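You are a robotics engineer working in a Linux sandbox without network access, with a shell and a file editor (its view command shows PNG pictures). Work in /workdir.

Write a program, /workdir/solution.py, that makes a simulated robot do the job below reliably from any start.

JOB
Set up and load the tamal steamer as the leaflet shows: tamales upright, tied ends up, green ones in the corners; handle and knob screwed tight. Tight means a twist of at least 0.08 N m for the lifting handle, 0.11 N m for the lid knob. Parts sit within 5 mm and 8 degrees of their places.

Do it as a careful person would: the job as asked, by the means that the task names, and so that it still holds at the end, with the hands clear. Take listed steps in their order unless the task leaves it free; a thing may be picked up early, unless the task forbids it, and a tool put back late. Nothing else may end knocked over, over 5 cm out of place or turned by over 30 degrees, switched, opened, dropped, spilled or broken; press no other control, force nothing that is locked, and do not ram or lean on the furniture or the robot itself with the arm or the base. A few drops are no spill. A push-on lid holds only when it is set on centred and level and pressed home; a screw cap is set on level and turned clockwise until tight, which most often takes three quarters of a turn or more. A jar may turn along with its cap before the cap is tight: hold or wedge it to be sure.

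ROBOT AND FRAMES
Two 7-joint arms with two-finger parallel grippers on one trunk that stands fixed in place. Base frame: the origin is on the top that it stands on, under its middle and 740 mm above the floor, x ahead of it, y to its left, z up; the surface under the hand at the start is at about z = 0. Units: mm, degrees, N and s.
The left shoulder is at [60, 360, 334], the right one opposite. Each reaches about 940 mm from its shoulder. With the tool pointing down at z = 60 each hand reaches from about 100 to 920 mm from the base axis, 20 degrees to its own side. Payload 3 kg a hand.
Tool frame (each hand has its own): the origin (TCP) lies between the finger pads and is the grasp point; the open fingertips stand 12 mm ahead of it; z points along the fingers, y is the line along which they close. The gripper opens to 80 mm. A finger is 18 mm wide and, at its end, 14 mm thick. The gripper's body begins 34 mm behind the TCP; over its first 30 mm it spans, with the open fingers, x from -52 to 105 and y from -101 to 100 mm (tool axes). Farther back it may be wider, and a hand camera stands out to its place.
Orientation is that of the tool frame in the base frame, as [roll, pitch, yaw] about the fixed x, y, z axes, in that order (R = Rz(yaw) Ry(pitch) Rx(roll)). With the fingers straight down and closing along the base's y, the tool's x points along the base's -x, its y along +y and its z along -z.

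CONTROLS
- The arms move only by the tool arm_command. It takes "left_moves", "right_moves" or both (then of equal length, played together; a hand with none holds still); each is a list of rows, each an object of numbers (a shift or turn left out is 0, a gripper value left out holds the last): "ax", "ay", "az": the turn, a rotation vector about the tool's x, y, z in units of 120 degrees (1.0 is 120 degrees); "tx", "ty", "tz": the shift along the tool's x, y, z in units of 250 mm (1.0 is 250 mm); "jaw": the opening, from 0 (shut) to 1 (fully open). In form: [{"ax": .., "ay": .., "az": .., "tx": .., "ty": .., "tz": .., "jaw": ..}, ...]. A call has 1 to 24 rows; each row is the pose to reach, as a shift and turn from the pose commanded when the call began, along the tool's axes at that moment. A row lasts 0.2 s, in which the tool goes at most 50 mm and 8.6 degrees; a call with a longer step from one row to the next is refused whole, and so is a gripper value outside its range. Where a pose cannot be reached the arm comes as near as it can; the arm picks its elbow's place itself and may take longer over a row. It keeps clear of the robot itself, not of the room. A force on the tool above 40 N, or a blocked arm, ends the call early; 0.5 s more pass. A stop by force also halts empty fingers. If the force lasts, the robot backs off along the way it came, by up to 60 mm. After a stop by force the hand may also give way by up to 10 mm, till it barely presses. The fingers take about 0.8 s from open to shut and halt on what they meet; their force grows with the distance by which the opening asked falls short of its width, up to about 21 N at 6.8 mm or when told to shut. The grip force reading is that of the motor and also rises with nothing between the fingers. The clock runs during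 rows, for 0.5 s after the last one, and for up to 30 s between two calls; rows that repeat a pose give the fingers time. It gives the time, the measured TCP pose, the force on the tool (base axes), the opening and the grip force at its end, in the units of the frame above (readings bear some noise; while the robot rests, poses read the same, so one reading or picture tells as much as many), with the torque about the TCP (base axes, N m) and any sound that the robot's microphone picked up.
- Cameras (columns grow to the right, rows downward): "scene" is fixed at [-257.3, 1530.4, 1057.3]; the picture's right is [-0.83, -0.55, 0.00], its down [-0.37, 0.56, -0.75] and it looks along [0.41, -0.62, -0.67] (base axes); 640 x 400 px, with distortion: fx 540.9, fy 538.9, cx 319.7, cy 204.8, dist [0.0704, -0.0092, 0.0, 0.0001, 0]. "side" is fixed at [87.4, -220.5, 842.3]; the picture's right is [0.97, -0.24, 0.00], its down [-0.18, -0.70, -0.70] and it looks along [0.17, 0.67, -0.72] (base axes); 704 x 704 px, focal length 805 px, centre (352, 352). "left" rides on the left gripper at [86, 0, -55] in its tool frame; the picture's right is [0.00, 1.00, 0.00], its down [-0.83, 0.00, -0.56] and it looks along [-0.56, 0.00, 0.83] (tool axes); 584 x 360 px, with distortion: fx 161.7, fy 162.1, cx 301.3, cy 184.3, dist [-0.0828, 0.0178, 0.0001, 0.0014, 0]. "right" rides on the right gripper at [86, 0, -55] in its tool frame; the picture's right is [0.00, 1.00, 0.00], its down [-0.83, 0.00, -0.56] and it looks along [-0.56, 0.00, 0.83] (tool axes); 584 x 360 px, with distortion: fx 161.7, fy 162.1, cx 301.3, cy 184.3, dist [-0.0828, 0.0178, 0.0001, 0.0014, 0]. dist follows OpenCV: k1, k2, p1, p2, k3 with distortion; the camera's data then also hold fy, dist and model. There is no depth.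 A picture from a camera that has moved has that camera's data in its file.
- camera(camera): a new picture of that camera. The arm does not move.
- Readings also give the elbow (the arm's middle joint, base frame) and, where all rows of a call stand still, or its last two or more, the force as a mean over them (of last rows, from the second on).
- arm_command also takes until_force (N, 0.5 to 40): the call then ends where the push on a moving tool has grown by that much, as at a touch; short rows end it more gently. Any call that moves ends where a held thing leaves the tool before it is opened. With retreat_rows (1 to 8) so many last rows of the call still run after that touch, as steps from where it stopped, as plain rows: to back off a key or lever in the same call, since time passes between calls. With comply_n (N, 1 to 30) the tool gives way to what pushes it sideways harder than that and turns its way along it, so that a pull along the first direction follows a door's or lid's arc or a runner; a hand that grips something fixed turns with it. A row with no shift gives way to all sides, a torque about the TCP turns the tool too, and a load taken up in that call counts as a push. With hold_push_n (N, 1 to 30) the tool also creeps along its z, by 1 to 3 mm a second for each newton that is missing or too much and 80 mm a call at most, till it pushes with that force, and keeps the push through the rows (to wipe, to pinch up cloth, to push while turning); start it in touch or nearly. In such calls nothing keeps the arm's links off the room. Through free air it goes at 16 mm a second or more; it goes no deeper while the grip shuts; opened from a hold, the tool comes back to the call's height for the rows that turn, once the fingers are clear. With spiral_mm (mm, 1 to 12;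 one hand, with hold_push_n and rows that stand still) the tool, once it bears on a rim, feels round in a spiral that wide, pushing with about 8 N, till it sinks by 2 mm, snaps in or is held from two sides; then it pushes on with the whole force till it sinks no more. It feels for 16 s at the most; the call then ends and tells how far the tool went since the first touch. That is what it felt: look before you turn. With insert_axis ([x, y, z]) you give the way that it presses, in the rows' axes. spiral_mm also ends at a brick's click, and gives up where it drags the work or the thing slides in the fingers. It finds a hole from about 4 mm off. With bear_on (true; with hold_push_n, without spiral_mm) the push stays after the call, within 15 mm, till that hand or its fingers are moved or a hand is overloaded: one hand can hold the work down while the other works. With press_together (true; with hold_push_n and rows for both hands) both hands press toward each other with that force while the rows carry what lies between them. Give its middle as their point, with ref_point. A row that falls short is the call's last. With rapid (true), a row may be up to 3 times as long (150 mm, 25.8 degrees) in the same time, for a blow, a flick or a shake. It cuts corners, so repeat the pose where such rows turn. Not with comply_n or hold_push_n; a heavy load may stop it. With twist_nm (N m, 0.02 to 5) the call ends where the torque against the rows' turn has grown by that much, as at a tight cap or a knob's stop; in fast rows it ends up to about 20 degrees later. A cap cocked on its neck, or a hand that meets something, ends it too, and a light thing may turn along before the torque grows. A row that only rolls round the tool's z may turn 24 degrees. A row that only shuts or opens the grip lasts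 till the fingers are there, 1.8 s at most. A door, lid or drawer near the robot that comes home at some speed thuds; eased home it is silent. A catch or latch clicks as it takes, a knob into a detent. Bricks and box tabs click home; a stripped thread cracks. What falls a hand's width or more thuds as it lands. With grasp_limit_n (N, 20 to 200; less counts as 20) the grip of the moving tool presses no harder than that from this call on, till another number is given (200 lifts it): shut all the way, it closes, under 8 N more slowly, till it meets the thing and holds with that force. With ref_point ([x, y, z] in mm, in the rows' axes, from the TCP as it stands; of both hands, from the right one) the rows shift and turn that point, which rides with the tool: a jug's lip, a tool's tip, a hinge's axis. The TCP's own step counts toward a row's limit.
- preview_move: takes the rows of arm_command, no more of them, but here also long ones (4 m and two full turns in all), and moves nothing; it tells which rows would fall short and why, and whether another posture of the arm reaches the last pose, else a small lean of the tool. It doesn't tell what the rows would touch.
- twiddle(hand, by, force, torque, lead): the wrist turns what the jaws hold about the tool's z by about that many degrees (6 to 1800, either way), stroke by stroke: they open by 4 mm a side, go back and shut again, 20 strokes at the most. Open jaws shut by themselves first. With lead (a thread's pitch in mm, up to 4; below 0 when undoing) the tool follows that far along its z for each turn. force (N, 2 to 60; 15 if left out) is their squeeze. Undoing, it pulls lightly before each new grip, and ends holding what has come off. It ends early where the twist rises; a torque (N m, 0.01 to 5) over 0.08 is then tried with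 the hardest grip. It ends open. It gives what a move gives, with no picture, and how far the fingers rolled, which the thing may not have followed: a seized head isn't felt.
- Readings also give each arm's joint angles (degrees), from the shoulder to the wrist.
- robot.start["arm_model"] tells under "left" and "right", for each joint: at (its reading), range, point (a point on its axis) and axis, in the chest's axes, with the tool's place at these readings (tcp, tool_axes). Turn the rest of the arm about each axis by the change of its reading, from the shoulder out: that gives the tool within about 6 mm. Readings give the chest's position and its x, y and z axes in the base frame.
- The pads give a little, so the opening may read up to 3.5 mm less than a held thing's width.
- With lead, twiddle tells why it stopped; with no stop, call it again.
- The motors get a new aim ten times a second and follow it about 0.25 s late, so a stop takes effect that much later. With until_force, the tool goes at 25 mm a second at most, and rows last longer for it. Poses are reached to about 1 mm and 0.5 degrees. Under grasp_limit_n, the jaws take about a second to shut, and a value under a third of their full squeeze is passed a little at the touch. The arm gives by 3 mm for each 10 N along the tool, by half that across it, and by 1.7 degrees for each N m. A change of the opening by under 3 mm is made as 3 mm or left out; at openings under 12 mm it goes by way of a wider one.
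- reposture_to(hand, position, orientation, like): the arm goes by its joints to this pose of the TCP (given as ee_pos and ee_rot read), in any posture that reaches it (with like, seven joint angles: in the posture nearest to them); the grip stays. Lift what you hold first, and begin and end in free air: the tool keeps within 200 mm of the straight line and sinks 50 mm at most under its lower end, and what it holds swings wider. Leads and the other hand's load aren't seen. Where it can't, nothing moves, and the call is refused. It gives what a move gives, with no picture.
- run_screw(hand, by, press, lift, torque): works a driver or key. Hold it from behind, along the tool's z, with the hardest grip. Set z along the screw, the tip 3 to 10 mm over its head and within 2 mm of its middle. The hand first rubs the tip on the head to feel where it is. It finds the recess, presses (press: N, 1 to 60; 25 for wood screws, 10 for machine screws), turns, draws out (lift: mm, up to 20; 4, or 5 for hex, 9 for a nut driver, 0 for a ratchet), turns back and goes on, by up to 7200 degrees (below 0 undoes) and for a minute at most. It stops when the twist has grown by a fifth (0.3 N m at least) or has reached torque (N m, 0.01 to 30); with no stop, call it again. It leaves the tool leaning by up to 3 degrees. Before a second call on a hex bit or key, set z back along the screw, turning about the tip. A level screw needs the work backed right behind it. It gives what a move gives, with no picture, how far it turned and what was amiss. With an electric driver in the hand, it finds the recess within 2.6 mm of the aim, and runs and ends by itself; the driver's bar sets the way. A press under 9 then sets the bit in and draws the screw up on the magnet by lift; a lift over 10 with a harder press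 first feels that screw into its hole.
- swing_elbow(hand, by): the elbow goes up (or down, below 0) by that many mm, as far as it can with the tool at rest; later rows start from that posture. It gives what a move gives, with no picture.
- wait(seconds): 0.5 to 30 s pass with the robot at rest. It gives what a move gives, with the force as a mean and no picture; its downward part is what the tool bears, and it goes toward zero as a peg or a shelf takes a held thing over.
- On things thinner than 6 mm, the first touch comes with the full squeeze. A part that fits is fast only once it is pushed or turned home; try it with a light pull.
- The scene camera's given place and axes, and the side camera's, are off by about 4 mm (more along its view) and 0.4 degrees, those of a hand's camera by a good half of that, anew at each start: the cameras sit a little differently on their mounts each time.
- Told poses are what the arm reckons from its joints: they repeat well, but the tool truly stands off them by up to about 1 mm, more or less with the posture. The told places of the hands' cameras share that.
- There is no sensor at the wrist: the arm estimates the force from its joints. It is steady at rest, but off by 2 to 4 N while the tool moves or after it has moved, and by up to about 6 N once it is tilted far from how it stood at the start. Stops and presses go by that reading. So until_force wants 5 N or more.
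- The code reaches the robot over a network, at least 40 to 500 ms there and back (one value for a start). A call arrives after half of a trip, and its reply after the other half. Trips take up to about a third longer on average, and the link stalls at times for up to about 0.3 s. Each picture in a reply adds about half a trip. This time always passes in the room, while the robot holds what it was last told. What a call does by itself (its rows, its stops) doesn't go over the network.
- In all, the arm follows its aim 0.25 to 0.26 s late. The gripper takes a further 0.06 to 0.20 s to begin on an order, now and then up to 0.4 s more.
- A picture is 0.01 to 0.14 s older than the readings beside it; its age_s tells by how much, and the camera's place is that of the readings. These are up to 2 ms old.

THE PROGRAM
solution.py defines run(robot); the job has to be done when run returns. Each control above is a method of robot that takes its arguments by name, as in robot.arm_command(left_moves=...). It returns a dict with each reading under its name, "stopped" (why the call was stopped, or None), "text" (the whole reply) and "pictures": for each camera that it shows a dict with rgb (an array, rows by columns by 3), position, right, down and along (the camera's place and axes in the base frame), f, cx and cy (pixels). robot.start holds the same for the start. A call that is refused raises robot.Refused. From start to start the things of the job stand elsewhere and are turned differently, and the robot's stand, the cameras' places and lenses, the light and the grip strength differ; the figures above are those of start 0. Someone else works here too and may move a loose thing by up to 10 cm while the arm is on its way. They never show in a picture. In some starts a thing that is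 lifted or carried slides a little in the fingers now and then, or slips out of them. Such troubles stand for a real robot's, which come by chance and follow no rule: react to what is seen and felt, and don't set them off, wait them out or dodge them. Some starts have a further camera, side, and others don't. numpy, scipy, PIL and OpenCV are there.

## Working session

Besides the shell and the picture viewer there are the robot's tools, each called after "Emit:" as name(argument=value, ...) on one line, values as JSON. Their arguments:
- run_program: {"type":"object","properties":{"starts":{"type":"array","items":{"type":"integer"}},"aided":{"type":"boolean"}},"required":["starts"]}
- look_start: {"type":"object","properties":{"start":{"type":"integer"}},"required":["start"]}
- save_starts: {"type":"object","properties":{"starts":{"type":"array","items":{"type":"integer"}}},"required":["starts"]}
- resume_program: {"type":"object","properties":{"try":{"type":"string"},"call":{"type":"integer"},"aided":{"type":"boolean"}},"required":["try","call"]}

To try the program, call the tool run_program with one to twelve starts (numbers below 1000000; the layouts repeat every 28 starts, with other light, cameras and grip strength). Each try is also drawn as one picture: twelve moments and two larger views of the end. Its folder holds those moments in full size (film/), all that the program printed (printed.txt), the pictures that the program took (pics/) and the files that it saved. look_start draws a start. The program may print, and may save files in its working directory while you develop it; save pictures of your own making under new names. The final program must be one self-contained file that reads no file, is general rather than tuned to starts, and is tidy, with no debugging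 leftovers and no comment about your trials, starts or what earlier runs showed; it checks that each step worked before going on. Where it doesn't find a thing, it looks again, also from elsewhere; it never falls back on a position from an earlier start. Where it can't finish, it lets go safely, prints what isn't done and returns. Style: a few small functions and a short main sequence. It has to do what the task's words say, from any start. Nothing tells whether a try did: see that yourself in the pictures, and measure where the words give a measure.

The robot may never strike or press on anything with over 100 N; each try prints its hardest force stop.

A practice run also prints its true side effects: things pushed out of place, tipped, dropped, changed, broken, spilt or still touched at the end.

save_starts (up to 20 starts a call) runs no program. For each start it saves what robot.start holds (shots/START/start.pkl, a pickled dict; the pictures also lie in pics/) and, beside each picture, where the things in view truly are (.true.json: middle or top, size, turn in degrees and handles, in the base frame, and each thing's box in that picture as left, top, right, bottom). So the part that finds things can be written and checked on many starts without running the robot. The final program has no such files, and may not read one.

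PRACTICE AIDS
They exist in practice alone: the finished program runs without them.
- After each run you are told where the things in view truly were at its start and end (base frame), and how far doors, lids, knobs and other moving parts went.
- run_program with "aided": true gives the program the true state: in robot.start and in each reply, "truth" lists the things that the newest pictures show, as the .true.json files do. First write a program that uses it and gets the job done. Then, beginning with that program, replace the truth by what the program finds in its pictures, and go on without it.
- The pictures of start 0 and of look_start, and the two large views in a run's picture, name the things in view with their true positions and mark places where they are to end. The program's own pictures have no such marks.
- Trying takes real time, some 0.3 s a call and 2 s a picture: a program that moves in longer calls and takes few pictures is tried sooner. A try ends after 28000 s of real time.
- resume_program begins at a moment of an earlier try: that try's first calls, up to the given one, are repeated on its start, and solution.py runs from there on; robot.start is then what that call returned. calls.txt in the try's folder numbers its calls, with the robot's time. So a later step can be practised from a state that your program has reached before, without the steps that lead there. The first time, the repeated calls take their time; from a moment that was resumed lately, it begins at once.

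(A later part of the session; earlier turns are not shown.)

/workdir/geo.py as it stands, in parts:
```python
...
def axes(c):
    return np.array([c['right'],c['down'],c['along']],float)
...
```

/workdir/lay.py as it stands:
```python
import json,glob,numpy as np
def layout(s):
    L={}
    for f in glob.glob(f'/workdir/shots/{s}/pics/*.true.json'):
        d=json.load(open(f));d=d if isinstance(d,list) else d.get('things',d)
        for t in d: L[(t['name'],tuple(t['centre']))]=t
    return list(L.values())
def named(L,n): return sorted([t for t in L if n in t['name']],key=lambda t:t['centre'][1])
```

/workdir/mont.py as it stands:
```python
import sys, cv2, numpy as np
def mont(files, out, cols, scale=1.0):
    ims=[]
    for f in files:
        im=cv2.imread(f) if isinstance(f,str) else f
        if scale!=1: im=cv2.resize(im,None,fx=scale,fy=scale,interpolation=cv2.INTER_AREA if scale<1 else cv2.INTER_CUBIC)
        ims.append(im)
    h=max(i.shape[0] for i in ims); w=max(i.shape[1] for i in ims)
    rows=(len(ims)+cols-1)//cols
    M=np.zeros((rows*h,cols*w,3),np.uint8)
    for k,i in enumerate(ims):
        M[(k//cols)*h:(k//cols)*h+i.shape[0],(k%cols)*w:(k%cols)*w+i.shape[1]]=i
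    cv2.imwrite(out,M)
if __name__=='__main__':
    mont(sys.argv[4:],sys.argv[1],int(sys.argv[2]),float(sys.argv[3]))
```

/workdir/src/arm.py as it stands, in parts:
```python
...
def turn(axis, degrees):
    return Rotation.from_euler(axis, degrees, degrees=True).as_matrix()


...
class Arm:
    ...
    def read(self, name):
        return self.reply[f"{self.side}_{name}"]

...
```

```bash
cd /workdir && cat > src/see.py <<'EOF'
def ramp(value, zero, one):
    return np.clip((value - zero) / (one - zero), 0, 1)


def sample(image, pixels):
    pixels = np.asarray(pixels, np.float32).reshape(len(pixels), -1, 2)
    return cv2.remap(image, pixels, None, cv2.INTER_LINEAR, borderMode=cv2.BORDER_CONSTANT)


def placed(points, pose):
    """Points of a model that stands at pose = (x, y, z, yaw)."""
    return points @ turn("z", pose[3]).T + pose[:3]


def circle(radius, z, count=48, depth=None):
    angle = np.arange(count) * 2 * np.pi / count
    return np.c_[radius * np.cos(angle), (depth or radius) * np.sin(angle), np.full(count, z)]


def lathe(*sections):
    return np.vstack([circle(radius, z) for radius, z in sections])


def box(x, y, z, spacing=1000):
    ticks = [np.linspace(low, high, 2 + int((high - low) / spacing)) for low, high in (x, y, z)]
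    return np.stack(np.meshgrid(*ticks), -1).reshape(-1, 3)


class View:
    """One picture of the hand camera, with colours relative to the table's."""

    def __init__(self, picture, tool, opening, mount, table):
        self.picture, self.tool = picture, tool
        self.matrix = np.array([[picture["f"], 0, picture["cx"]], [0, picture["fy"], picture["cy"]], [0, 0, 1.0]])
        self.remount(mount)
        self.r, self.g, self.b = cv2.split(np.float32(np.asarray(picture["rgb"]) / table))
        self.free = np.zeros_like(self.r)
        self.free[2:int(picture["cy"] + 0.72 * picture["fy"]), 2:-2] = 1
        for side in (1, -1):
            for part in FINGER:
                corners = self.project(tool[0] + ((part + [0, opening / 2, 0]) * [1, side, 1]) @ tool[1].T)
                cv2.fillConvexPoly(self.free, cv2.convexHull(np.int32(corners.round())), 0)

    def remount(self, mount):
        told = np.array([self.picture[axis] for axis in ("right", "down", "along")], float)
        self.place = self.picture["position"] + mount[:3] @ told
        self.axes = Rotation.from_rotvec(mount[3:], degrees=True).as_matrix() @ told

    def flat(self, points):
        seen = (points - self.place) @ self.axes.T
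        return np.clip(seen[..., :2] / np.maximum(seen[..., 2:], 1e-3), -4, 4)

    def project(self, points):
        x, y = np.moveaxis(self.flat(points), -1, 0)
        k1, k2, p1, p2, k3 = self.picture["dist"]
        rr = x * x + y * y
        gain = 1 + rr * (k1 + rr * (k2 + rr * k3))
        bent = [x * gain + 2 * p1 * x * y + p2 * (rr + 2 * x * x), y * gain + p1 * (rr + 2 * y * y) + 2 * p2 * x * y]
        return np.stack(bent, -1) * self.matrix.diagonal()[:2] + self.matrix[:2, 2]

    def plan(self, feature, centre, half, pitch=1.0):
        """The feature as seen from straight above on the level of centre, and the place of each cell."""
        ticks = np.arange(-int(half / pitch), int(half / pitch) + 1) * pitch
        points = np.stack(np.meshgrid(ticks, ticks, [0.0], indexing="ij"), -1)[:, :, 0] + centre[:3]
        return sample(feature, self.project(points)), points

    def values(self, feature, points):
        return sample(feature, self.project(points))

    def share(self, low, high):
        return (low + 0.02) / (high + 0.02)

    def blue(self):
        return ramp(self.share(self.r, self.b), 0.8, 0.55)

    def red(self):
        return ramp(self.share(self.g, self.r), 0.6, 0.45)

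    def green(self):
        return ramp(self.share(self.r, self.g), 1.0, 0.88) * ramp(self.share(self.b, self.g), 0.9, 0.75)

    def corn(self):
        hue = self.share(self.g, self.r)
        return ramp(hue, 0.8, 0.88) * ramp(hue, 1.1, 1.02) * ramp(self.share(self.b, self.g), 0.92, 0.82)

    def wood(self):
        return ramp(self.share(self.b, self.r), 0.8, 0.65) * ramp(self.share(self.g, self.r), 0.95, 0.85) * (1 - self.red())

    def black(self):
        brightest = np.maximum(self.r, self.b)
        return ramp(brightest / np.percentile(self.g[self.free > 0], 75), 0.55, 0.35) * (1 - self.blue()) * self.free


def outline(view, solids, pose):
    """Model points on the visible silhouette of convex solids, with their outward directions in the picture."""
    flats = [np.float32(view.flat(placed(solid, pose))) for solid in solids]
    orders = [cv2.convexHull(flat, returnPoints=False)[:, 0] for flat in flats]
    points, normals = [], []
    for k, solid in enumerate(solids):
        loop = solid[np.r_[orders[k], orders[k][0]]]
        length = np.r_[0, np.cumsum(np.linalg.norm(np.diff(view.project(placed(loop, pose)), axis=0), axis=1))]
        marks = np.arange(0, length[-1], max(1.5, length[-1] / 300))
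        here, ahead = (np.stack([np.interp(marks + d, length, c) for c in loop.T], 1) for d in (0, 0.3))
        pixels = view.project(placed(here, pose))
        along = view.project(placed(ahead, pose)) - pixels
        keep = sample(view.free, pixels)[:, 0] > 0.99
        for other in set(range(len(solids))) - {k}:
            hull = flats[other][orders[other]]
            keep &= [cv2.pointPolygonTest(hull, tuple(p), True) < -0.004 for p in view.flat(placed(here, pose))]
        points.append(here[keep])
        normals.append((along[:, ::-1] * [1, -1] / (np.linalg.norm(along, axis=1, keepdims=True) + 1e-9))[keep])
    return np.vstack(points), np.vstack(normals)


def steepest_drop(feature, pixels, normals, reach):
    offsets = np.arange(-reach, reach + 0.1, 0.25)
    rays = pixels[:, None] + offsets[:, None] * normals[:, None]
    drop = sample(feature, rays - 0.75 * normals[:, None]) - sample(feature, rays + 0.75 * normals[:, None])
    best = np.argmax(drop * np.exp(-0.5 * (offsets / reach) ** 2), 1)
    weight = np.maximum(drop, 0) ** 3 * (abs(offsets - offsets[best, None]) <= 1.25) + 1e-12
    return (weight * offsets).sum(1) / weight.sum(1), drop[np.arange(len(drop)), best]


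def fit(view, feature, solids, pose, free=(0, 1), reaches=(7, 4, 2.5)):
    """Lays a model's silhouette on the places where the feature drops. Gives the pose and the share that agrees."""
    pose, free = np.array(pose, float), list(free)
    for reach in reaches:
        points, normals = outline(view, solids, pose)
        if len(points) < 20:
            return pose, 0.0
        pixels = view.project(placed(points, pose))
        offset, drop = steepest_drop(feature, pixels, normals, reach)
        sure = ramp(drop, 0.02, max(0.05, np.median(drop)))

        def misses(values):
            pose[free] = values[1:]
            return ((view.project(placed(points, pose)) - pixels) * normals).sum(1) + values[0] - offset

        guess = np.r_[0, pose[free]]
        best = least_squares(lambda v: np.r_[sure * misses(v), 2 * v[0], 0.02 * (v - guess)], guess, loss="cauchy", f_scale=reach / 6)
        agreed = np.mean((abs(misses(best.x)) < 1.2) & (drop > 0.03))
    return pose, agreed


def find_rack(view, near, half):
    """The rack's pose by its rings of holes, with the holes' numbers and pixels."""
    grey, points = view.plan(view.g, near, half + 75)
    seen = view.plan(view.free, near, half + 75)[0]
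    around = cv2.morphologyEx(grey, cv2.MORPH_CLOSE, cv2.getStructuringElement(cv2.MORPH_ELLIPSE, (9, 9)))
    spots = seen * (around - grey) / (around + 0.03)
    radius = np.hypot(*np.mgrid[-66:67, -66:67])
    kernel = np.cos((radius - 20.3) * 2 * np.pi / 13.07) * (radius > 14) * (radius < 66)
    score = cv2.filter2D(spots, -1, kernel - kernel.mean(), borderType=cv2.BORDER_CONSTANT)
    centre = points.reshape(-1, 3)[np.argmax(score)]
    poses = [np.r_[centre, yaw] for yaw in range(180)]
    pose = max(poses, key=lambda p: sample(spots, (placed(HOLES, p) - points[0, 0])[:, 1::-1]).sum())
    patch = box((-3.5, 3.5), (-3.5, 3.5), (0, 0), 0.5)
    patch = patch[np.linalg.norm(patch, axis=1) < 3.7]
    for _ in range(3):
        cells = placed(HOLES, pose)[:, None] + patch
        grey = view.values(view.g, cells)
        depth = 1 - grey.min(1) / (np.percentile(grey, 75, axis=1) + 1e-3)
        weight = np.maximum(np.percentile(grey, 55, axis=1, keepdims=True) - grey, 1e-6)
        found = (cells * weight[..., None]).sum(1) / weight.sum(1)[:, None]
        good = np.flatnonzero((depth > 0.12) & (view.values(view.free, cells).min(1) > 0.99))
        if len(good) < 25:
            return None
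        best = least_squares(lambda v: (placed(HOLES[good], [v[0], v[1], pose[2], v[2]]) - found[good]).ravel(),
                             pose[[0, 1, 3]], loss="cauchy", f_scale=0.3)
        pose[[0, 1, 3]] = best.x
    good = good[np.linalg.norm(best.fun.reshape(-1, 3), axis=1) < 1.0]
    return (pose, good, view.project(found[good])) if len(good) >= 25 else None


def solve_mount(views, sightings):
    """The camera's error on its mount that makes all sightings of the rack agree."""
    pose = sightings[-1][0]

    def misses(values):
        holes = placed(HOLES, [values[6], values[7], pose[2], values[8]])
        errors = [0.3 * values[:3], 3 * values[3:6]]
        for view, (own, good, pixels) in zip(views, sightings):
            view.remount(values[:6])
            twin = holes if np.cos(np.radians(own[3] - pose[3])) > 0 else 2 * holes.mean(0) - holes
            errors.append((view.project(twin[good]) - pixels).ravel())
        return np.concatenate(errors)

    best = least_squares(misses, np.r_[np.zeros(6), pose[[0, 1, 3]]], loss="soft_l1", f_scale=0.3)
    return best.x[:6], np.median(abs(misses(best.x)))


FINGER = [box((-10, 10), (-1, 16), (-10, 13)), np.vstack([box((-11, 11), (0, 20), (-8, -4)), box((-14, 14), (10, 44), (-34, -30))])]
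HOLES = np.vstack([circle(20.3 + 13.07 * ring, 0, 10 + 6 * ring) for ring in range(4)])
EOF
cat > vt.py <<'EOF'
import pickle,numpy as np,cv2
exec(open('/workdir/src/arm.py').read());exec(open('/workdir/src/see.py').read())
from mont import mont
def table_of(c):
    rgb=np.asarray(c['rgb'])[:220].reshape(-1,3).astype(float);s=rgb.sum(1)
    m=(s>np.percentile(s,55))&(s<np.percentile(s,85))
    return np.median(rgb[m],0)
def load(s,run='022'):
    L=pickle.load(open(f'/workdir/runs/{run}_start{s}/log.pkl','rb'));return L
def V(e,mount=np.zeros(6),table=None):
    return View(e['pic'],(np.array(e['pos'],float),turn('xyz',e['rot'])),e['width'],mount,table if table is not None else table_of(e['pic']))
def tr(e,n): return sorted([t for t in e['truth'] if n in t['name']],key=lambda t:t['centre'][1])
def tag(L,t): return [e for e in L if e['tag']==t]
def draw(v,solids,pose,scale=3,pad=25,crop=True):
    im=cv2.resize(np.ascontiguousarray(np.asarray(v.picture['rgb'])[:,:,::-1]),None,fx=scale,fy=scale,interpolation=cv2.INTER_CUBIC)
    p,n=outline(v,solids,pose);px=v.project(placed(p,pose))
    for q in px[::2]: cv2.circle(im,tuple(np.int32(np.round((q+.5)*scale-.5))),1,(0,255,255),-1)
    if crop and len(px):
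        lo=np.maximum(px.min(0)-pad,0)*scale;hi=(px.max(0)+pad)*scale
        im=im[int(lo[1]):int(hi[1]),int(lo[0]):int(hi[0])]
    return im
EOF
cat > t1.py <<'EOF'
from vt import *
import time
M={}
for s in (0,6,9,12,16,19,22,30):
    L=load(s);T=table_of(tag(L,'rack_over')[0]['pic']);vs=[];ss=[];o=[]
    for t in ('B','rack_high','rack_over','rack-90','rack90','rack0'):
        e=tag(L,t)[0];v=V(e,table=T);c=tr(e,'rack')[0]
        t0=time.time();r=find_rack(v,np.array([250,950,20.4]),220)
        o.append((t,None if r is None else (np.round(r[0][:2]-c['centre'][:2],1).tolist(),round((r[0][3]-c['yaw']+90)%180-90,1),len(r[1]))))
        if t not in('B','rack_high') and r: vs.append(v);ss.append(r)
    print(s,o,round(time.time()-t0,2))
    m,res=solve_mount(vs,ss);M[s]=(m,T)
    print('   mount',m.round(2),round(res,3),[np.round(find_rack(v,ss[0][0],10)[0][:2]-c['centre'][:2],2).tolist() for v in vs])
pickle.dump(M,open('mounts.pkl','wb'))
EOF
python3 t1.py
```

```text
0 [('B', None), ('rack_high', None), ('rack_over', None), ('rack-90', None), ('rack90', None), ('rack0', None)] 0.07Traceback (most recent call last):
  File "/workdir/t1.py", line 12, in <module>
    m,res=solve_mount(vs,ss);M[s]=(m,T)
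          ~~~~~~~~~~~^^^^^^^
  File "<string>", line 177, in solve_mount
IndexError: list index out of range
```

```bash
cd /workdir && cat > t0.py <<'EOF'
from vt import *
L=load(0);e=tag(L,'rack0')[0];v=V(e);c=tr(e,'rack')[0];print(c,v.free.mean(),v.g.dtype)
g,p=v.plan(v.g,np.r_[c['centre'][:2],20.4],80,0.25)
im=cv2.cvtColor(np.uint8(np.clip(g*200,0,255)),8)
for q in placed(HOLES,np.r_[0,0,0,c['yaw']]): cv2.circle(im,(int(320+q[1]*4),int(320+q[0]*4)),2,(0,0,255),-1)
mont([im,np.uint8(np.asarray(e['pic']['rgb'])*(0.4+0.6*v.free[...,None]))],'v/a.png',2)
EOF
python3 t0.py
```

```text
{'name': 'steaming rack', 'centre': [178.0, 944.0, 25.0], 'size': [153.0, 149.0, 50.0], 'yaw': -111.0, 'tilt': 0, 'foot_top_z': [0.0, 50.0]} 0.7653063 float32
```

View /workdir/v/a.png

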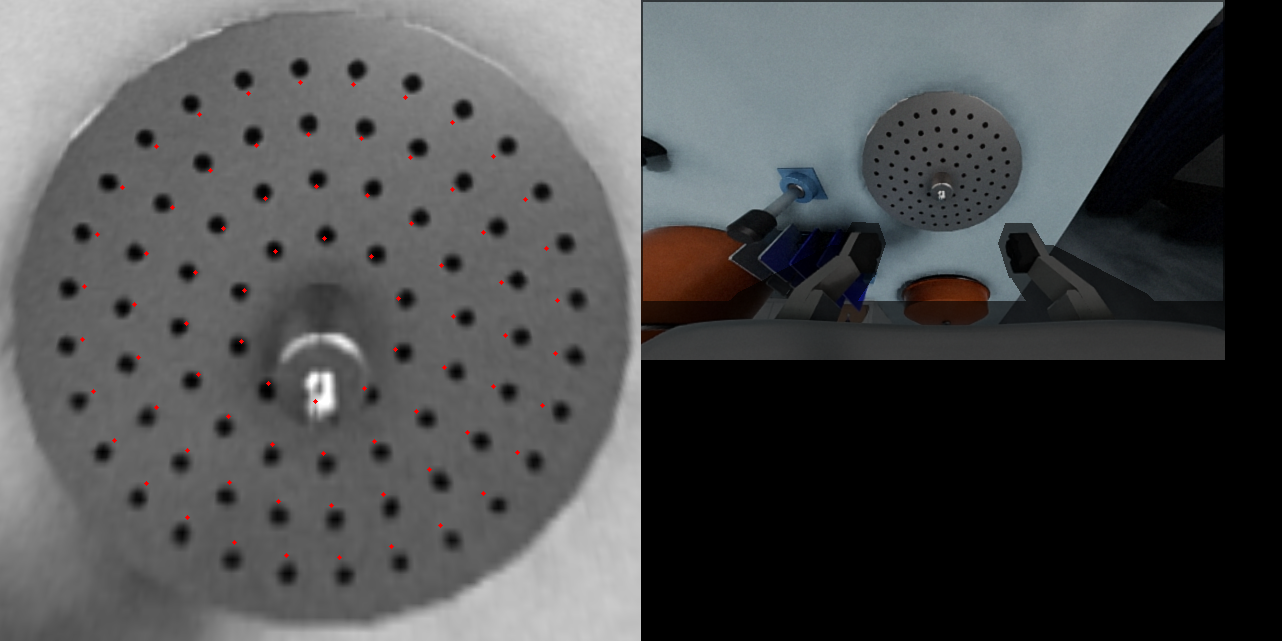

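```bash
cd /workdir && python3 - <<'EOF'
from lay import *
import collections
for n in ('pot','rack','lid','handle','silver','red','corn','banana'):
    d=collections.defaultdict(list)
    for s in range(40):
        for t in named(layout(s),n):
            if n=='red' and 'divider' not in t['name']: continue
            d[(tuple(t['size']),tuple(t['foot_top_z']))].append(s)
    print(n,{k:sorted(set(v)) if len(set(v))<12 else len(set(v)) for k,v in d.items()})
EOF
```

```text
pot {((189.0, 247.0, 98.0), (0.0, 98.0)): 40}
rack {((153.0, 149.0, 50.0), (0.0, 50.0)): 40}
lid {((192.0, 192.0, 68.0), (0.0, 68.0)): 40}
handle {((24.0, 23.0, 74.0), (2.0, 76.0)): 40}
silver {((169.0, 3.0, 54.0), (6.0, 60.0)): 40}
red {((152.0, 3.0, 54.0), (6.0, 60.0)): 40}
corn {((36.0, 29.0, 98.0), (14.0, 43.0)): 40}
banana {((36.0, 29.0, 98.0), (14.0, 43.0)): 40}
```

```bash
cd /workdir && sed -i 's/circle(20.3 + 13.07 \* ring, 0, 10 + 6 \* ring)/circle(21.7 + 14 * ring, 0, 10 + 6 * ring)/; s/(radius - 20.3) \* 2 \* np.pi \/ 13.07) \* (radius > 14) \* (radius < 66)/(radius - 21.7) * 2 * np.pi \/ 14) * (radius > 15) * (radius < 70)/; s/-66:67, -66:67/-70:71, -70:71/' src/see.py && python3 t1.py && cat > t2.py <<'EOF'
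from vt import *
ring=np.concatenate([[k]*(10+6*k) for k in range(4)]);U=HOLES/np.linalg.norm(HOLES,axis=1)[:,None]
for s in (0,6,9,12,16,19,22,30):
    L=load(s);vs=[];ss=[]
    for t in ('rack_high','rack_over','rack-90','rack90','rack0','small','handle'):
      for e in tag(L,t):
        v=V(e);c=tr(tag(L,'rack0')[0],'rack')[0];r=find_rack(v,np.r_[c['centre'][:2],20.4],10)
        if r and np.linalg.norm(r[0][:2]-c['centre'][:2])<6: vs.append(v);ss.append(r)
    pose=ss[-1][0]
    def f(x):
        H=placed(U*x[10:14][ring][:,None],x[6:10]);o=[0.3*x[:3],3*x[3:6]]
        for v,(own,g,px) in zip(vs,ss):
            v.remount(x[:6]);tw=H if np.cos(np.radians(own[3]-pose[3]))>0 else 2*H.mean(0)-H
            o.append((v.project(tw[g])-px).ravel())
        return np.concatenate(o)
    r=least_squares(f,np.r_[np.zeros(6),pose,21.7,35.7,49.7,63.7],loss='soft_l1',f_scale=.3);print(s,len(vs),r.x.round(2),np.median(abs(r.fun)).round(3))
EOF
python3 t2.py
```

```text
0 [('B', ([-2.4, 4.2], np.float64(0.5), 76)), ('rack_high', ([-1.6, 0.2], np.float64(0.3), 75)), ('rack_over', ([0.2, 0.2], np.float64(0.5), 76)), ('rack-90', ([0.7, 0.9], np.float64(0.4), 76)), ('rack90', ([0.6, -0.1], np.float64(0.4), 74)), ('rack0', ([0.5, 0.4], np.float64(0.4), 75))] 0.08
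   mount [-0.95 -0.89  0.45  0.4  -0.3   0.04] 0.079 [[0.67, 0.27], [0.61, 0.45], [0.6, 0.28], [0.81, 0.33]]
6 [('B', None), ('rack_high', None), ('rack_over', None), ('rack-90', None), ('rack90', None), ('rack0', None)] 0.09Traceback (most recent call last):
  File "/workdir/t1.py", line 12, in <module>
    m,res=solve_mount(vs,ss);M[s]=(m,T)
          ~~~~~~~~~~~^^^^^^^
  File "<string>", line 177, in solve_mount
IndexError: list index out of range
python3.13: can't open file '/workdir/t2.py': [Errno 2] No such file or directory
```

```bash
cd /workdir && cat > t0.py <<'EOF'
from vt import *
ims=[]
for s in (0,6,9,12,16,19,22,30):
    L=load(s);e=tag(L,'rack0')[0];v=V(e);c=tr(e,'rack')[0]
    g,p=v.plan(v.g,np.r_[c['centre'][:2],20.4],85,0.4)
    im=cv2.cvtColor(np.uint8(np.clip(g*200,0,255)),8)
    for q in placed(HOLES,np.r_[0,0,0,c['yaw']]): cv2.circle(im,(int(212+q[1]*2.5),int(212+q[0]*2.5)),2,(0,0,255),-1)
    ims.append(im);print(s,c['size'],e['pic']['f'],e['pos'])
mont(ims,'v/a.png',4)
EOF
python3 t0.py
```

```text
0 [153.0, 149.0, 50.0] 161.7 [177.1, 944.2, 99.6]
6 [153.0, 149.0, 50.0] 161.7 [268.2, 967.0, 99.6]
9 [153.0, 149.0, 50.0] 161.7 [237.8, 915.0, 99.7]
12 [153.0, 149.0, 50.0] 161.7 [181.5, 941.6, 99.7]
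16 [153.0, 149.0, 50.0] 161.7 [208.9, 956.0, 99.9]
19 [153.0, 149.0, 50.0] 161.7 [264.6, 979.5, 100.4]
22 [153.0, 149.0, 50.0] 161.7 [195.1, 911.8, 100.5]
30 [153.0, 149.0, 50.0] 161.7 [140.7, 923.2, 100.2]
```

View /workdir/v/a.png

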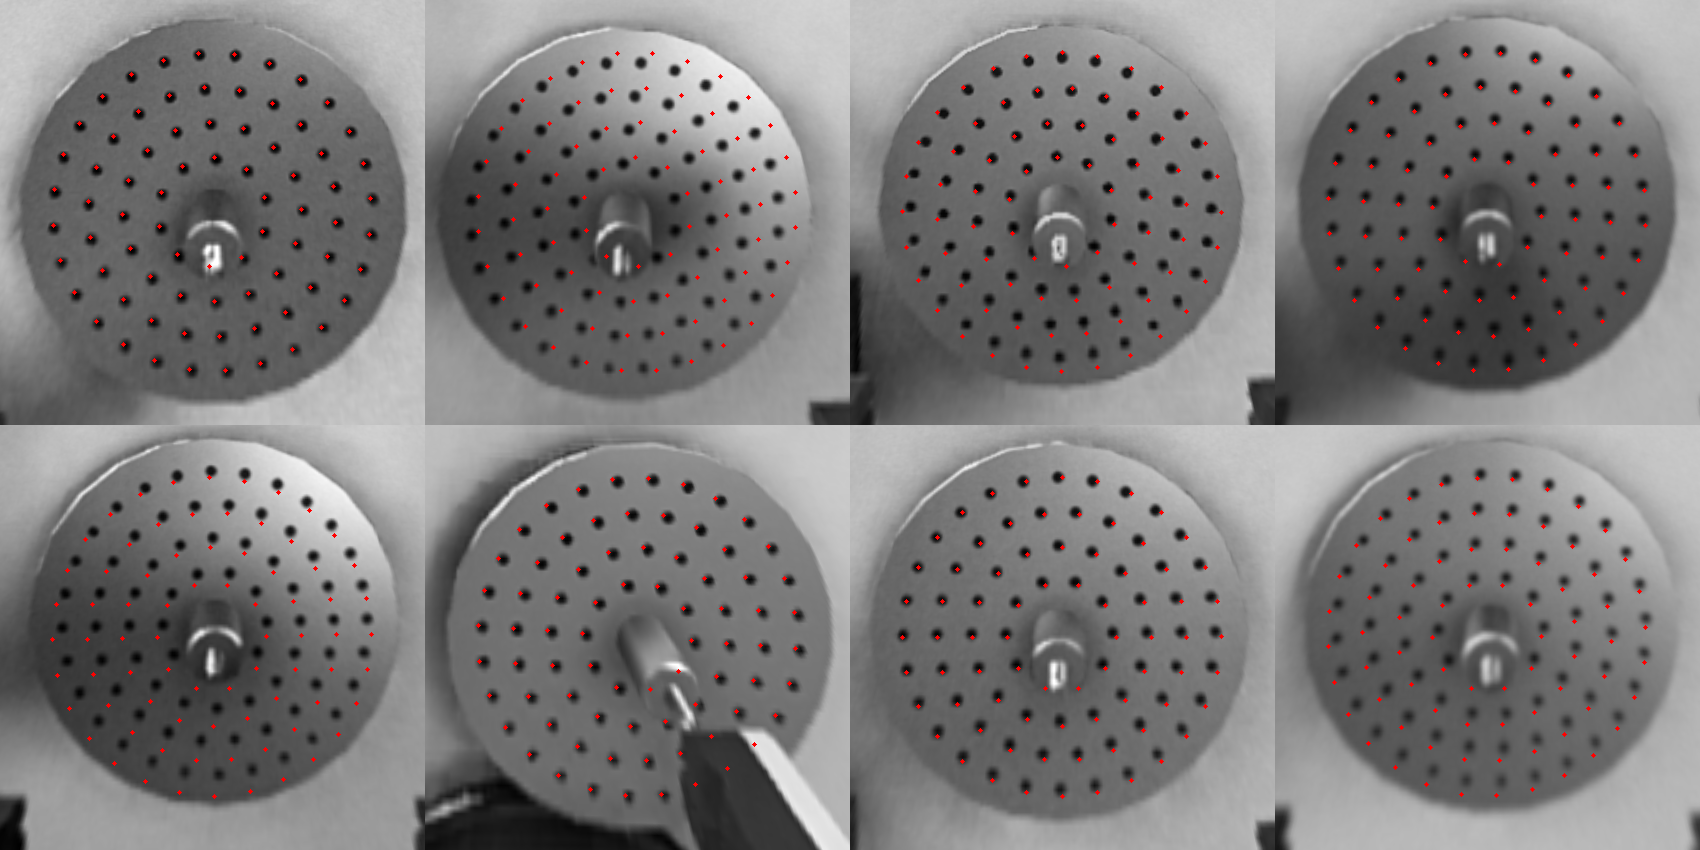

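```bash
cd /workdir && python3 - <<'EOF'
s=open('src/see.py').read()
a=s.index('def find_rack');b=s.index('def solve_mount')
s=s[:a]+'''def guess_rack(view, near, half):
    """The pose and apparent scale at which the rack's rings of holes cover most dark spots."""
    grey, points = view.plan(view.g, near, half + 75)
    around = cv2.morphologyEx(grey, cv2.MORPH_CLOSE, cv2.getStructuringElement(cv2.MORPH_ELLIPSE, (9, 9)))
    spots = view.plan(view.free, near, half + 75)[0] * (around - grey) / (around + 0.05)
    options = []
    for scale in np.arange(0.92, 1.07, 0.02):
        radius = np.hypot(*np.mgrid[-75:76, -75:76]) / scale
        kernel = np.cos((radius - 21.7) * 2 * np.pi / 14) * (radius > 14.7) * (radius < 70.7)
        score = cv2.filter2D(spots, -1, kernel, borderType=cv2.BORDER_CONSTANT)
        options.append((score.max(), scale, np.argmax(score)))
    _, scale, cell = max(options)
    poses = [np.r_[points.reshape(-1, 3)[cell], yaw] for yaw in range(180)]
    return max(poses, key=lambda p: sample(spots, (placed(scale * HOLES, p) - points[0, 0])[:, 1::-1]).sum()), scale


def find_rack(view, near, half):
    """The rack's pose, with the numbers and the pixels of the holes that were seen."""
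    pose, scale = guess_rack(view, near, half)
    values = np.r_[pose[[0, 1, 3]], scale]
    patch = box((-4, 4), (-4, 4), (0, 0), 0.5)
    patch = patch[np.linalg.norm(patch, axis=1) < 4.2]

    def holes(v):
        return placed(v[3] * HOLES, [v[0], v[1], near[2], v[2]])

    for _ in range(3):
        cells = holes(values)[:, None] + patch
        grey = view.values(view.g, cells)
        weight = np.maximum(np.percentile(grey, 45, axis=1, keepdims=True) - grey, 1e-6)
        found = (cells * weight[..., None]).sum(1) / weight.sum(1)[:, None]
        good = (grey.min(1) < 0.85 * np.percentile(grey, 75, axis=1)) & (view.values(view.free, cells).min(1) > 0.99)
        if good.sum() < 30:
            return None
        values = least_squares(lambda v: (holes(v) - found)[good].ravel(), values, loss="cauchy", f_scale=0.4).x
    good &= np.linalg.norm(holes(values) - found, axis=1) < 1.2
    pose[[0, 1, 3]] = values[:3]
    return (pose, good, view.project(found[good])) if good.sum() >= 30 else None


'''+s[b:]
open('src/see.py','w').write(s)
EOF
sed -i 's/len(r\[1\])/int(r[1].sum())/; s/round((r\[0\]\[3\]-c\[.yaw.\]+90)%180-90,1),//' t1.py
cat > t2.py <<'EOF'
from vt import *
ring=np.concatenate([[k]*(10+6*k) for k in range(4)]);U=HOLES/np.linalg.norm(HOLES,axis=1)[:,None]
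for s in (0,6,9,12,16,19,22,30):
    L=load(s);vs=[];ss=[]
    for t in ('rack_high','rack_over','rack-90','rack90','rack0','small','handle'):
      for e in tag(L,t):
        v=V(e);c=tr(tag(L,'rack0')[0],'rack')[0];r=find_rack(v,np.r_[c['centre'][:2],20.4],20)
        if r and np.linalg.norm(r[0][:2]-c['centre'][:2])<16: vs.append(v);ss.append(r)
    pose=ss[-1][0]
    def f(x):
        H=placed(U*x[10:14][ring][:,None],x[6:10]);o=[0.1*x[:3],1*x[3:6]]
        for v,(own,g,px) in zip(vs,ss):
            v.remount(x[:6]);tw=H if np.cos(np.radians(own[3]-pose[3]))>0 else 2*H.mean(0)-H
            o.append((v.project(tw[g])-px).ravel())
        return np.concatenate(o)
    r=least_squares(f,np.r_[np.zeros(6),pose,21.7,35.7,49.7,63.7],loss='soft_l1',f_scale=.3);print(s,len(vs),r.x.round(2).tolist(),np.median(abs(r.fun)).round(3))
EOF
python3 t1.py; python3 t2.py
```

```text
0 [('B', ([-2.4, 4.2], 76)), ('rack_high', ([-1.7, 0.2], 76)), ('rack_over', ([0.2, 0.2], 76)), ('rack-90', ([0.7, 0.9], 75)), ('rack90', ([0.5, -0.1], 74)), ('rack0', ([0.5, 0.4], 75))] 0.13
   mount [-0.95 -0.89  0.45  0.4  -0.3   0.04] 0.08 [[0.67, 0.28], [0.62, 0.44], [0.6, 0.28], [0.81, 0.33]]
6 [('B', ([-4.1, 0.3], 76)), ('rack_high', ([1.5, -5.3], 76)), ('rack_over', ([1.2, -4.9], 76)), ('rack-90', ([-3.4, 0.1], 74)), ('rack90', ([6.4, -0.0], 75)), ('rack0', ([1.5, -5.1], 75))] 0.13
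   mount [ 5.13 -0.21 -5.6   0.17  0.02 -0.04] 0.079 [[1.57, -0.01], [1.53, 0.11], [1.45, -0.07], [1.66, -0.16]]
9 [('B', ([-0.8, 1.2], 76)), ('rack_high', ([-1.2, -0.8], 76)), ('rack_over', ([-1.7, -0.9], 76)), ('rack-90', ([-0.9, 1.7], 75)), ('rack90', ([0.6, -1.5], 75)), ('rack0', ([-2.0, -0.7], 75))] 0.13
   mount [ 0.15  1.91 -8.78 -0.   -0.23  0.19] 0.104 [[0.06, -0.04], [-0.17, 0.18], [-0.24, -0.07], [-0.08, 0.04]]
12 [('B', ([-0.7, 2.7], 69)), ('rack_high', ([-3.2, -0.7], 76)), ('rack_over', ([-1.9, -0.3], 76)), ('rack-90', ([1.5, 1.8], 75)), ('rack90', ([-0.5, -4.2], 75)), ('rack0', ([-2.5, -0.1], 75))] 0.13
   mount [-1.7   2.57 -1.45  0.02 -0.22  0.06] 0.085 [[0.74, -1.27], [0.5, -1.14], [0.5, -1.32], [0.56, -1.18]]
16 [('B', ([-0.1, 5.2], 76)), ('rack_high', ([-5.9, 0.5], 76)), ('rack_over', ([-4.9, 0.9], 76)), ('rack-90', ([1.5, 4.8], 75)), ('rack90', ([-1.4, -5.6], 75)), ('rack0', ([-5.7, 0.9], 76))] 0.12
   mount [-1.83  4.8  -4.26  0.05 -0.12  0.04] 0.089 [[-0.09, -0.47], [0.02, -0.45], [-0.09, -0.32], [-0.26, -0.53]]
19 [('B', ([0.5, 2.4], 76)), ('rack_high', ([-0.1, 0.3], 76)), ('rack_over', ([-3.5, -5.5], 65)), ('rack-90', ([2.0, 1.4], 72)), ('rack90', ([0.9, -0.1], 67)), ('rack0', ([0.6, 1.4], 63))] 0.12
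0 7 [-0.69, -1.53, 3.95, 0.58, -0.21, 0.01, 178.61, 944.33, 20.44, 69.53, 21.23, 34.99, 48.69, 62.34] 0.07
6 7 [5.13, -0.3, -1.84, 0.18, 0.06, -0.25, 269.5, 966.93, 20.63, 109.48, 21.2, 34.92, 48.6, 62.25] 0.06
9 7 [1.07, 0.65, -4.18, 0.27, 0.11, -0.24, 237.8, 915.03, 19.97, 76.49, 21.2, 34.89, 48.55, 62.17] 0.059
12 7 [-1.47, 1.17, 2.65, 0.35, -0.16, 0.03, 182.51, 939.78, 20.02, 85.1, 21.15, 34.95, 48.64, 62.28] 0.071
16 7 [-2.04, 3.35, 0.03, 0.41, -0.2, -0.08, 208.84, 955.55, 20.21, 91.49, 21.14, 34.91, 48.59, 62.23] 0.109
19 5 [-0.99, 1.68, 1.99, 0.03, -0.14, 0.06, 307.28, 1047.29, 22.91, 85.76, 21.19, 34.91, 48.58, 62.23] 0.101
22 7 [1.7, 0.54, 0.77, -0.05, -0.07, -0.17, 193.94, 912.48, 20.27, 90.38, 21.23, 34.98, 48.69, 62.35] 0.056
30 7 [0.0, 1.24, 1.18, 0.32, 0.1, 0.17, 140.07, 924.18, 20.07, 55.38, 21.14, 34.93, 48.61, 62.26] 0.075Traceback (most recent call last):
  File "/workdir/t1.py", line 13, in <module>
    print('   mount',m.round(2),round(res,3),[np.round(find_rack(v,ss[0][0],10)[0][:2]-c['centre'][:2],2).tolist() for v in vs])
                                                       ~~~~~~~~~~~~~~~~~~~~~~~~^^^
TypeError: 'NoneType' object is not subscriptable
```

```bash
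cd /workdir && sed -i 's/circle(21.7 + 14 \* ring/circle(21.2 + 13.7 * ring/; s/(radius - 21.7) \* 2 \* np.pi \/ 14) \* (radius > 14.7) \* (radius < 70.7)/(radius - 21.2) * 2 * np.pi \/ 13.7) * (radius > 14.4) * (radius < 69.2)/' src/see.py && cat > t1.py <<'EOF'
from vt import *
M={}
for s in (0,6,9,12,16,19,22,30):
    L=load(s);T=table_of(tag(L,'rack_over')[0]['pic']);vs=[];ss=[]
    for t in ('rack_over','rack-90','rack90','rack0')[s==19:]:
        e=tag(L,t)[0];v=V(e,table=T);c=tr(e,'rack')[0]
        vs.append(v);ss.append(find_rack(v,np.array([250,950,20.2]),220))
    m,res=solve_mount(vs,ss);M[s]=(m,T)
    m2,_=solve_mount(vs[-3:],ss[-3:])
    print(s,'mount',m.round(2),m2.round(2),round(res,3),T)
pickle.dump(M,open('mounts.pkl','wb'))
EOF
python3 t1.py; cat >> vt.py <<'EOF'
import os
M=pickle.load(open('/workdir/mounts.pkl','rb')) if os.path.exists('/workdir/mounts.pkl') else {}
def views(s,*tags):
    return [(e,V(e,*M[s])) for e in load(s) if e['tag'] in tags]
def rect(v,c,half,pitch):
    ch=[v.plan(np.float32(np.asarray(v.picture['rgb'])[:,:,k]),np.array(c,float),half,pitch)[0] for k in (2,1,0)]
    return np.uint8(np.clip(np.dstack(ch),0,255))
EOF
cat > t0.py <<'EOF'
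from vt import *
ims=[]
for s in (0,22):
  for e,v in views(s,'pot90','pot0','pot-90'):
    c=tr(e,'pot')[0];im=rect(v,np.r_[c['centre'][:2],80],140,0.5);print(c)
    for k in range(-120,121,20): cv2.line(im,(280+2*k,276),(280+2*k,284),(0,255,255));cv2.line(im,(276,280+2*k),(284,280+2*k),(0,255,255))
    ims.append(im)
mont(ims,'v/a.png',3)
EOF
python3 t0.py
```

```text
0 mount [-0.97 -1.71  4.35  0.6  -0.31  0.05] [-0.49 -1.2   4.31  0.41 -0.14 -0.09] 0.064 [172. 166. 152.]
6 mount [ 5.   -1.07 -1.57  0.36  0.01 -0.04] [ 4.86 -0.7  -1.6   0.23 -0.04 -0.  ] 0.065 [213. 207. 196.]
9 mount [ 0.14  1.17 -4.71  0.14 -0.23  0.19] [ 0.64  0.91 -4.65  0.22 -0.04 -0.01] 0.063 [235. 231. 211.]
12 mount [-1.73  1.73  2.47  0.2  -0.24  0.08] [-1.26  1.67  2.42  0.22 -0.06 -0.07] 0.066 [176. 170. 151.]
16 mount [-1.76  3.87 -0.28  0.24 -0.11  0.04] [-1.54  4.42 -0.31  0.05 -0.03 -0.01] 0.106 [185. 175. 156.]
19 mount [-0.67  0.01  3.92  0.09 -0.02 -0.02] [-0.67  0.01  3.92  0.09 -0.02 -0.02] 0.082 [214. 210. 197.]
22 mount [ 1.47  0.35  1.06 -0.   -0.15  0.  ] [ 1.56  0.4   1.   -0.02 -0.11 -0.05] 0.058 [185. 185. 171.]
30 mount [ 0.34  1.5   0.93  0.27  0.23 -0.03] [0.08 1.13 0.95 0.4  0.13 0.06] 0.063 [196. 209. 206.]
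{'name': 'tamal steamer pot', 'centre': [358.0, 552.0, 49.0], 'size': [189.0, 247.0, 98.0], 'yaw': -101.0, 'tilt': 0, 'foot_top_z': [0.0, 98.0]}
{'name': 'tamal steamer pot', 'centre': [358.0, 552.0, 49.0], 'size': [189.0, 247.0, 98.0], 'yaw': -101.0, 'tilt': 0, 'foot_top_z': [0.0, 98.0]}
{'name': 'tamal steamer pot', 'centre': [358.0, 552.0, 49.0], 'size': [189.0, 247.0, 98.0], 'yaw': -101.0, 'tilt': 0, 'foot_top_z': [0.0, 98.0]}
{'name': 'tamal steamer pot', 'centre': [286.0, 547.0, 49.0], 'size': [189.0, 247.0, 98.0], 'yaw': -91.0, 'tilt': 0, 'foot_top_z': [0.0, 98.0]}
{'name': 'tamal steamer pot', 'centre': [286.0, 547.0, 49.0], 'size': [189.0, 247.0, 98.0], 'yaw': -91.0, 'tilt': 0, 'foot_top_z': [0.0, 98.0]}
{'name': 'tamal steamer pot', 'centre': [286.0, 547.0, 49.0], 'size': [189.0, 247.0, 98.0], 'yaw': -91.0, 'tilt': 0, 'foot_top_z': [0.0, 98.0]}
```

View /workdir/v/a.png

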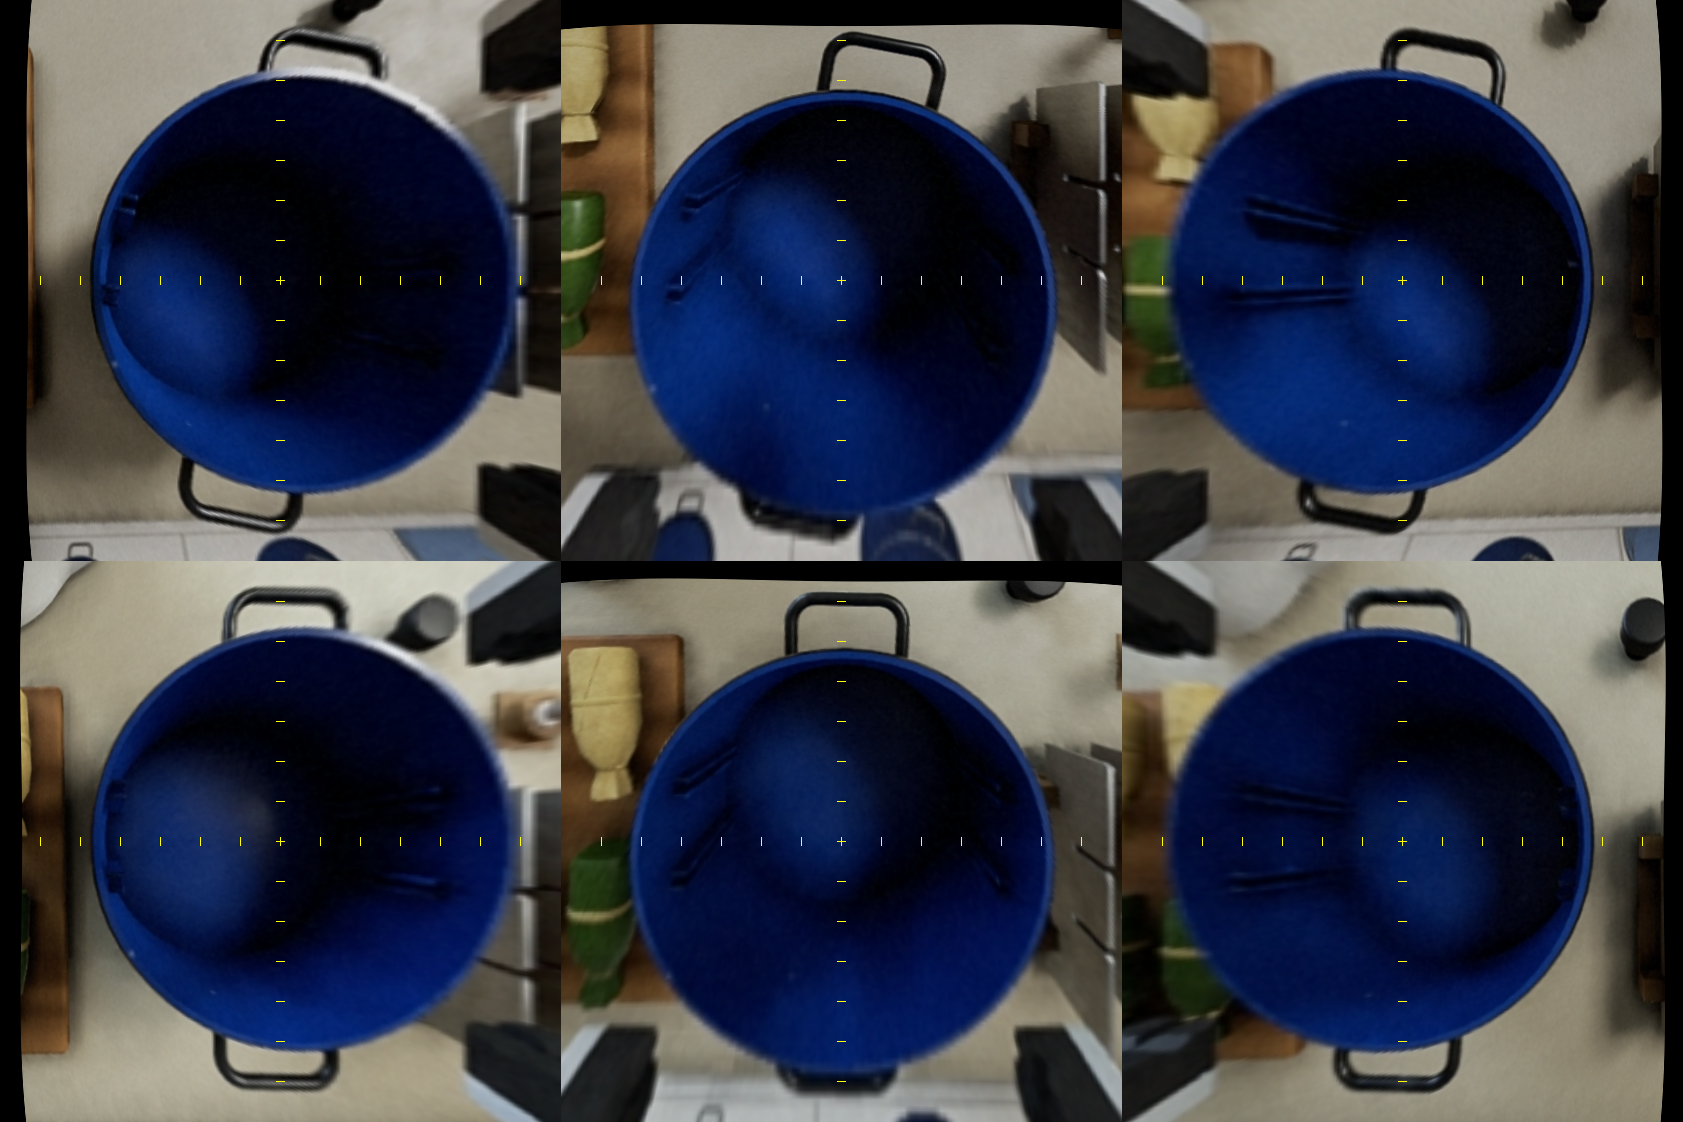

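```bash
cd /workdir && cat >> vt.py <<'EOF'
def shape_fit(model,p0,items,free=(0,1),reach=4,it=6,prior=0.05):
    """items: list of (list of (view,feature), pose)"""
    p0=np.array(p0,float);p=p0.copy();poses=[np.array(q,float) for _,q in items];free=list(free)
    for k in range(it):
        sol=model(p);obs=[]
        big=[np.concatenate([s]+[(s2-s)/0.01 for s2 in [model(p+0.01*np.eye(len(p))[j])[i] for j in range(len(p))]],1) for i,s in enumerate(sol)]
        for n,(vf,_) in enumerate(items):
            for v,f in vf:
                pts,nor=outline2(v,big,poses[n]);px=v.project(placed(pts[:,:3],poses[n]));off,drop=steepest_drop(f,px,nor,reach if k<it-2 else 2.5)
                obs.append((n,v,pts,nor,px,off,ramp(drop,0.02,max(0.05,np.median(drop)))))
        def f(x):
            d=x[:len(p)];o=[prior*(p+d-p0)]
            for n,v,pts,nor,px,off,w in obs:
                q=poses[n].copy();q[free]=x[len(p)+n*len(free):][:len(free)]
                P=pts[:,:3]+np.einsum('ijk,j->ik',pts[:,3:].reshape(len(pts),-1,3),d)
                o.append(w*(((v.project(placed(P,q))-px)*nor).sum(1)-off))
            return np.concatenate(o)
        r=least_squares(f,np.r_[np.zeros(len(p)),np.concatenate([q[free] for q in poses])],loss='cauchy',f_scale=0.5)
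        p=p+r.x[:len(p)]
        for n,q in enumerate(poses): q[free]=r.x[len(p)+n*len(free):][:len(free)]
    return p,poses,np.median(abs(r.fun))
import inspect,re
_src=open('/workdir/src/see.py').read();_a=_src.index('def outline');_b=_src.index('def steepest_drop')
exec(_src[_a:_b].replace('def outline','def outline2').replace('placed(','placed3('))
def placed3(p,q): return placed(p[:,:3],q)
def tube(a,b,r):
    ball=np.vstack([circle(r*np.cos(t),r*np.sin(t),12) for t in (-1.2,-.6,0,.6,1.2)])
    return np.vstack([ball+a,ball+b])
EOF
cat > t3.py <<'EOF'
from vt import *
def pot(p):
    R,z,rb,hw,hr,hz,tr_=p
    S=[np.vstack([circle(R,z,96),circle(R-2.4,z+2.4,96),circle(rb,2,96)])]
    for s in (1,-1):
        S+=[tube([s*95,hw,hz],[s*(hr-8),hw,hz],tr_),tube([s*95,-hw,hz],[s*(hr-8),-hw,hz],tr_),tube([s*hr,-hw+8,hz],[s*hr,hw-8,hz],tr_)]
    return S
items=[]
for s in (0,6,19,22):
    ev=views(s,'pot90','pot0','pot-90');c=tr(ev[0][0],'pot')[0]
    items.append(([(v,-v.r) for e,v in ev],np.r_[c['centre'][:2],0,c['yaw']+90]))
p,poses,res=shape_fit(pot,[94.5,95.5,88,27,120,81,3.5],items,(0,1,3));print(p.round(2),res)
ims=[]
for (vf,q0),q,s in zip(items,poses,(0,6,19,22)):
    print(q0,q.round(2))
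    for v,f in vf+[(v,-v.r) for e,v in views(s,'A','stand')]:
        r,a=fit(v,f,pot(p),q+[2,-2,0,1],(0,1,3));print('    ',(r-q).round(2),round(a,2))
    ims.append(draw(vf[0][0],pot(p),q))
mont(ims,'v/a.png',2)
EOF
python3 t3.py
```

```text
[ 94.17  96.37  88.    27.55 119.96  81.4    3.26] 0.26084906672668595
[358. 552.   0. -11.] [358.3  552.32   0.   -10.97]
     [-0.04 -0.13  0.   -0.33] 0.77
     [-0.02  0.43  0.    0.31] 0.84
     [ 0.2   0.02  0.   -0.34] 0.89
     [ 0.54 -1.13  0.    0.22] 0.91
     [ 0.6   1.92  0.   -0.59] 0.77
[354. 587.   0.   0.] [3.5515e+02 5.8657e+02 0.0000e+00 7.0000e-02]
     [-0.29  0.06  0.   -0.37] 0.83
     [0.17 0.03 0.   0.02] 0.83
     [ 0.05 -0.08  0.    0.16] 0.76
     [-0.46 -1.53  0.    0.31] 0.76
     [ 0.7   0.35  0.   -0.98] 0.71
[298. 583.   0.   5.] [298.22 583.02   0.     4.56]
     [-0.3   0.09  0.    0.2 ] 0.78
     [0.07 0.2  0.   0.09] 0.81
     [ 0.14 -0.18  0.    0.28] 0.89
     [ 1.37 -2.91  0.   -0.03] 0.76
     [-0.22  2.06  0.   -0.15] 0.6
[286. 547.   0.  -1.] [285.15 547.43   0.    -1.27]
     [-0.16 -0.31  0.    0.09] 0.82
     [-0.05  0.23  0.    0.13] 0.85
     [ 0.46  0.01  0.   -0.07] 0.91
     [ 0.34 -2.77  0.    0.08] 0.67
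     [ 0.74  1.84  0.   -0.34] 0.61
```

```bash
cd /workdir && cat > t0.py <<'EOF'
from vt import *
ims=[]
def crop(v,P,h,sc):
    u,w=np.int32(v.project(np.array(P,float)));im=np.pad(np.asarray(v.picture['rgb'])[:,:,::-1],((h,h),(h,h),(0,0)))[w:w+2*h,u:u+2*h]
    return cv2.resize(im,(sc,sc),interpolation=cv2.INTER_CUBIC)
for s in (0,6,19,22):
    (e,v),=views(s,'lid');c=tr(e,'lid')[0]['centre'];ims+=[crop(v,np.r_[c[:2],30],100,300),crop(v,np.r_[c[:2],58],25,300)]
    e,v=views(s,'div')[1];ims.append(crop(v,np.r_[c[:2],30],70,300))
    (e,v),=views(s,'handle');c=tr(e,'handle')[0]['centre'];ims.append(crop(v,np.r_[c[:2],45],45,300))
    (e,v),=views(s,'knob');ims.append(crop(v,np.r_[e['pos'][:2],20],35,300))
    (e,v),=views(s,'knob100');ims.append(crop(v,np.r_[e['pos'][:2],20],35,300))
mont(ims,'v/a.png',6)
EOF
python3 t0.py
```

```text
(no output)
```

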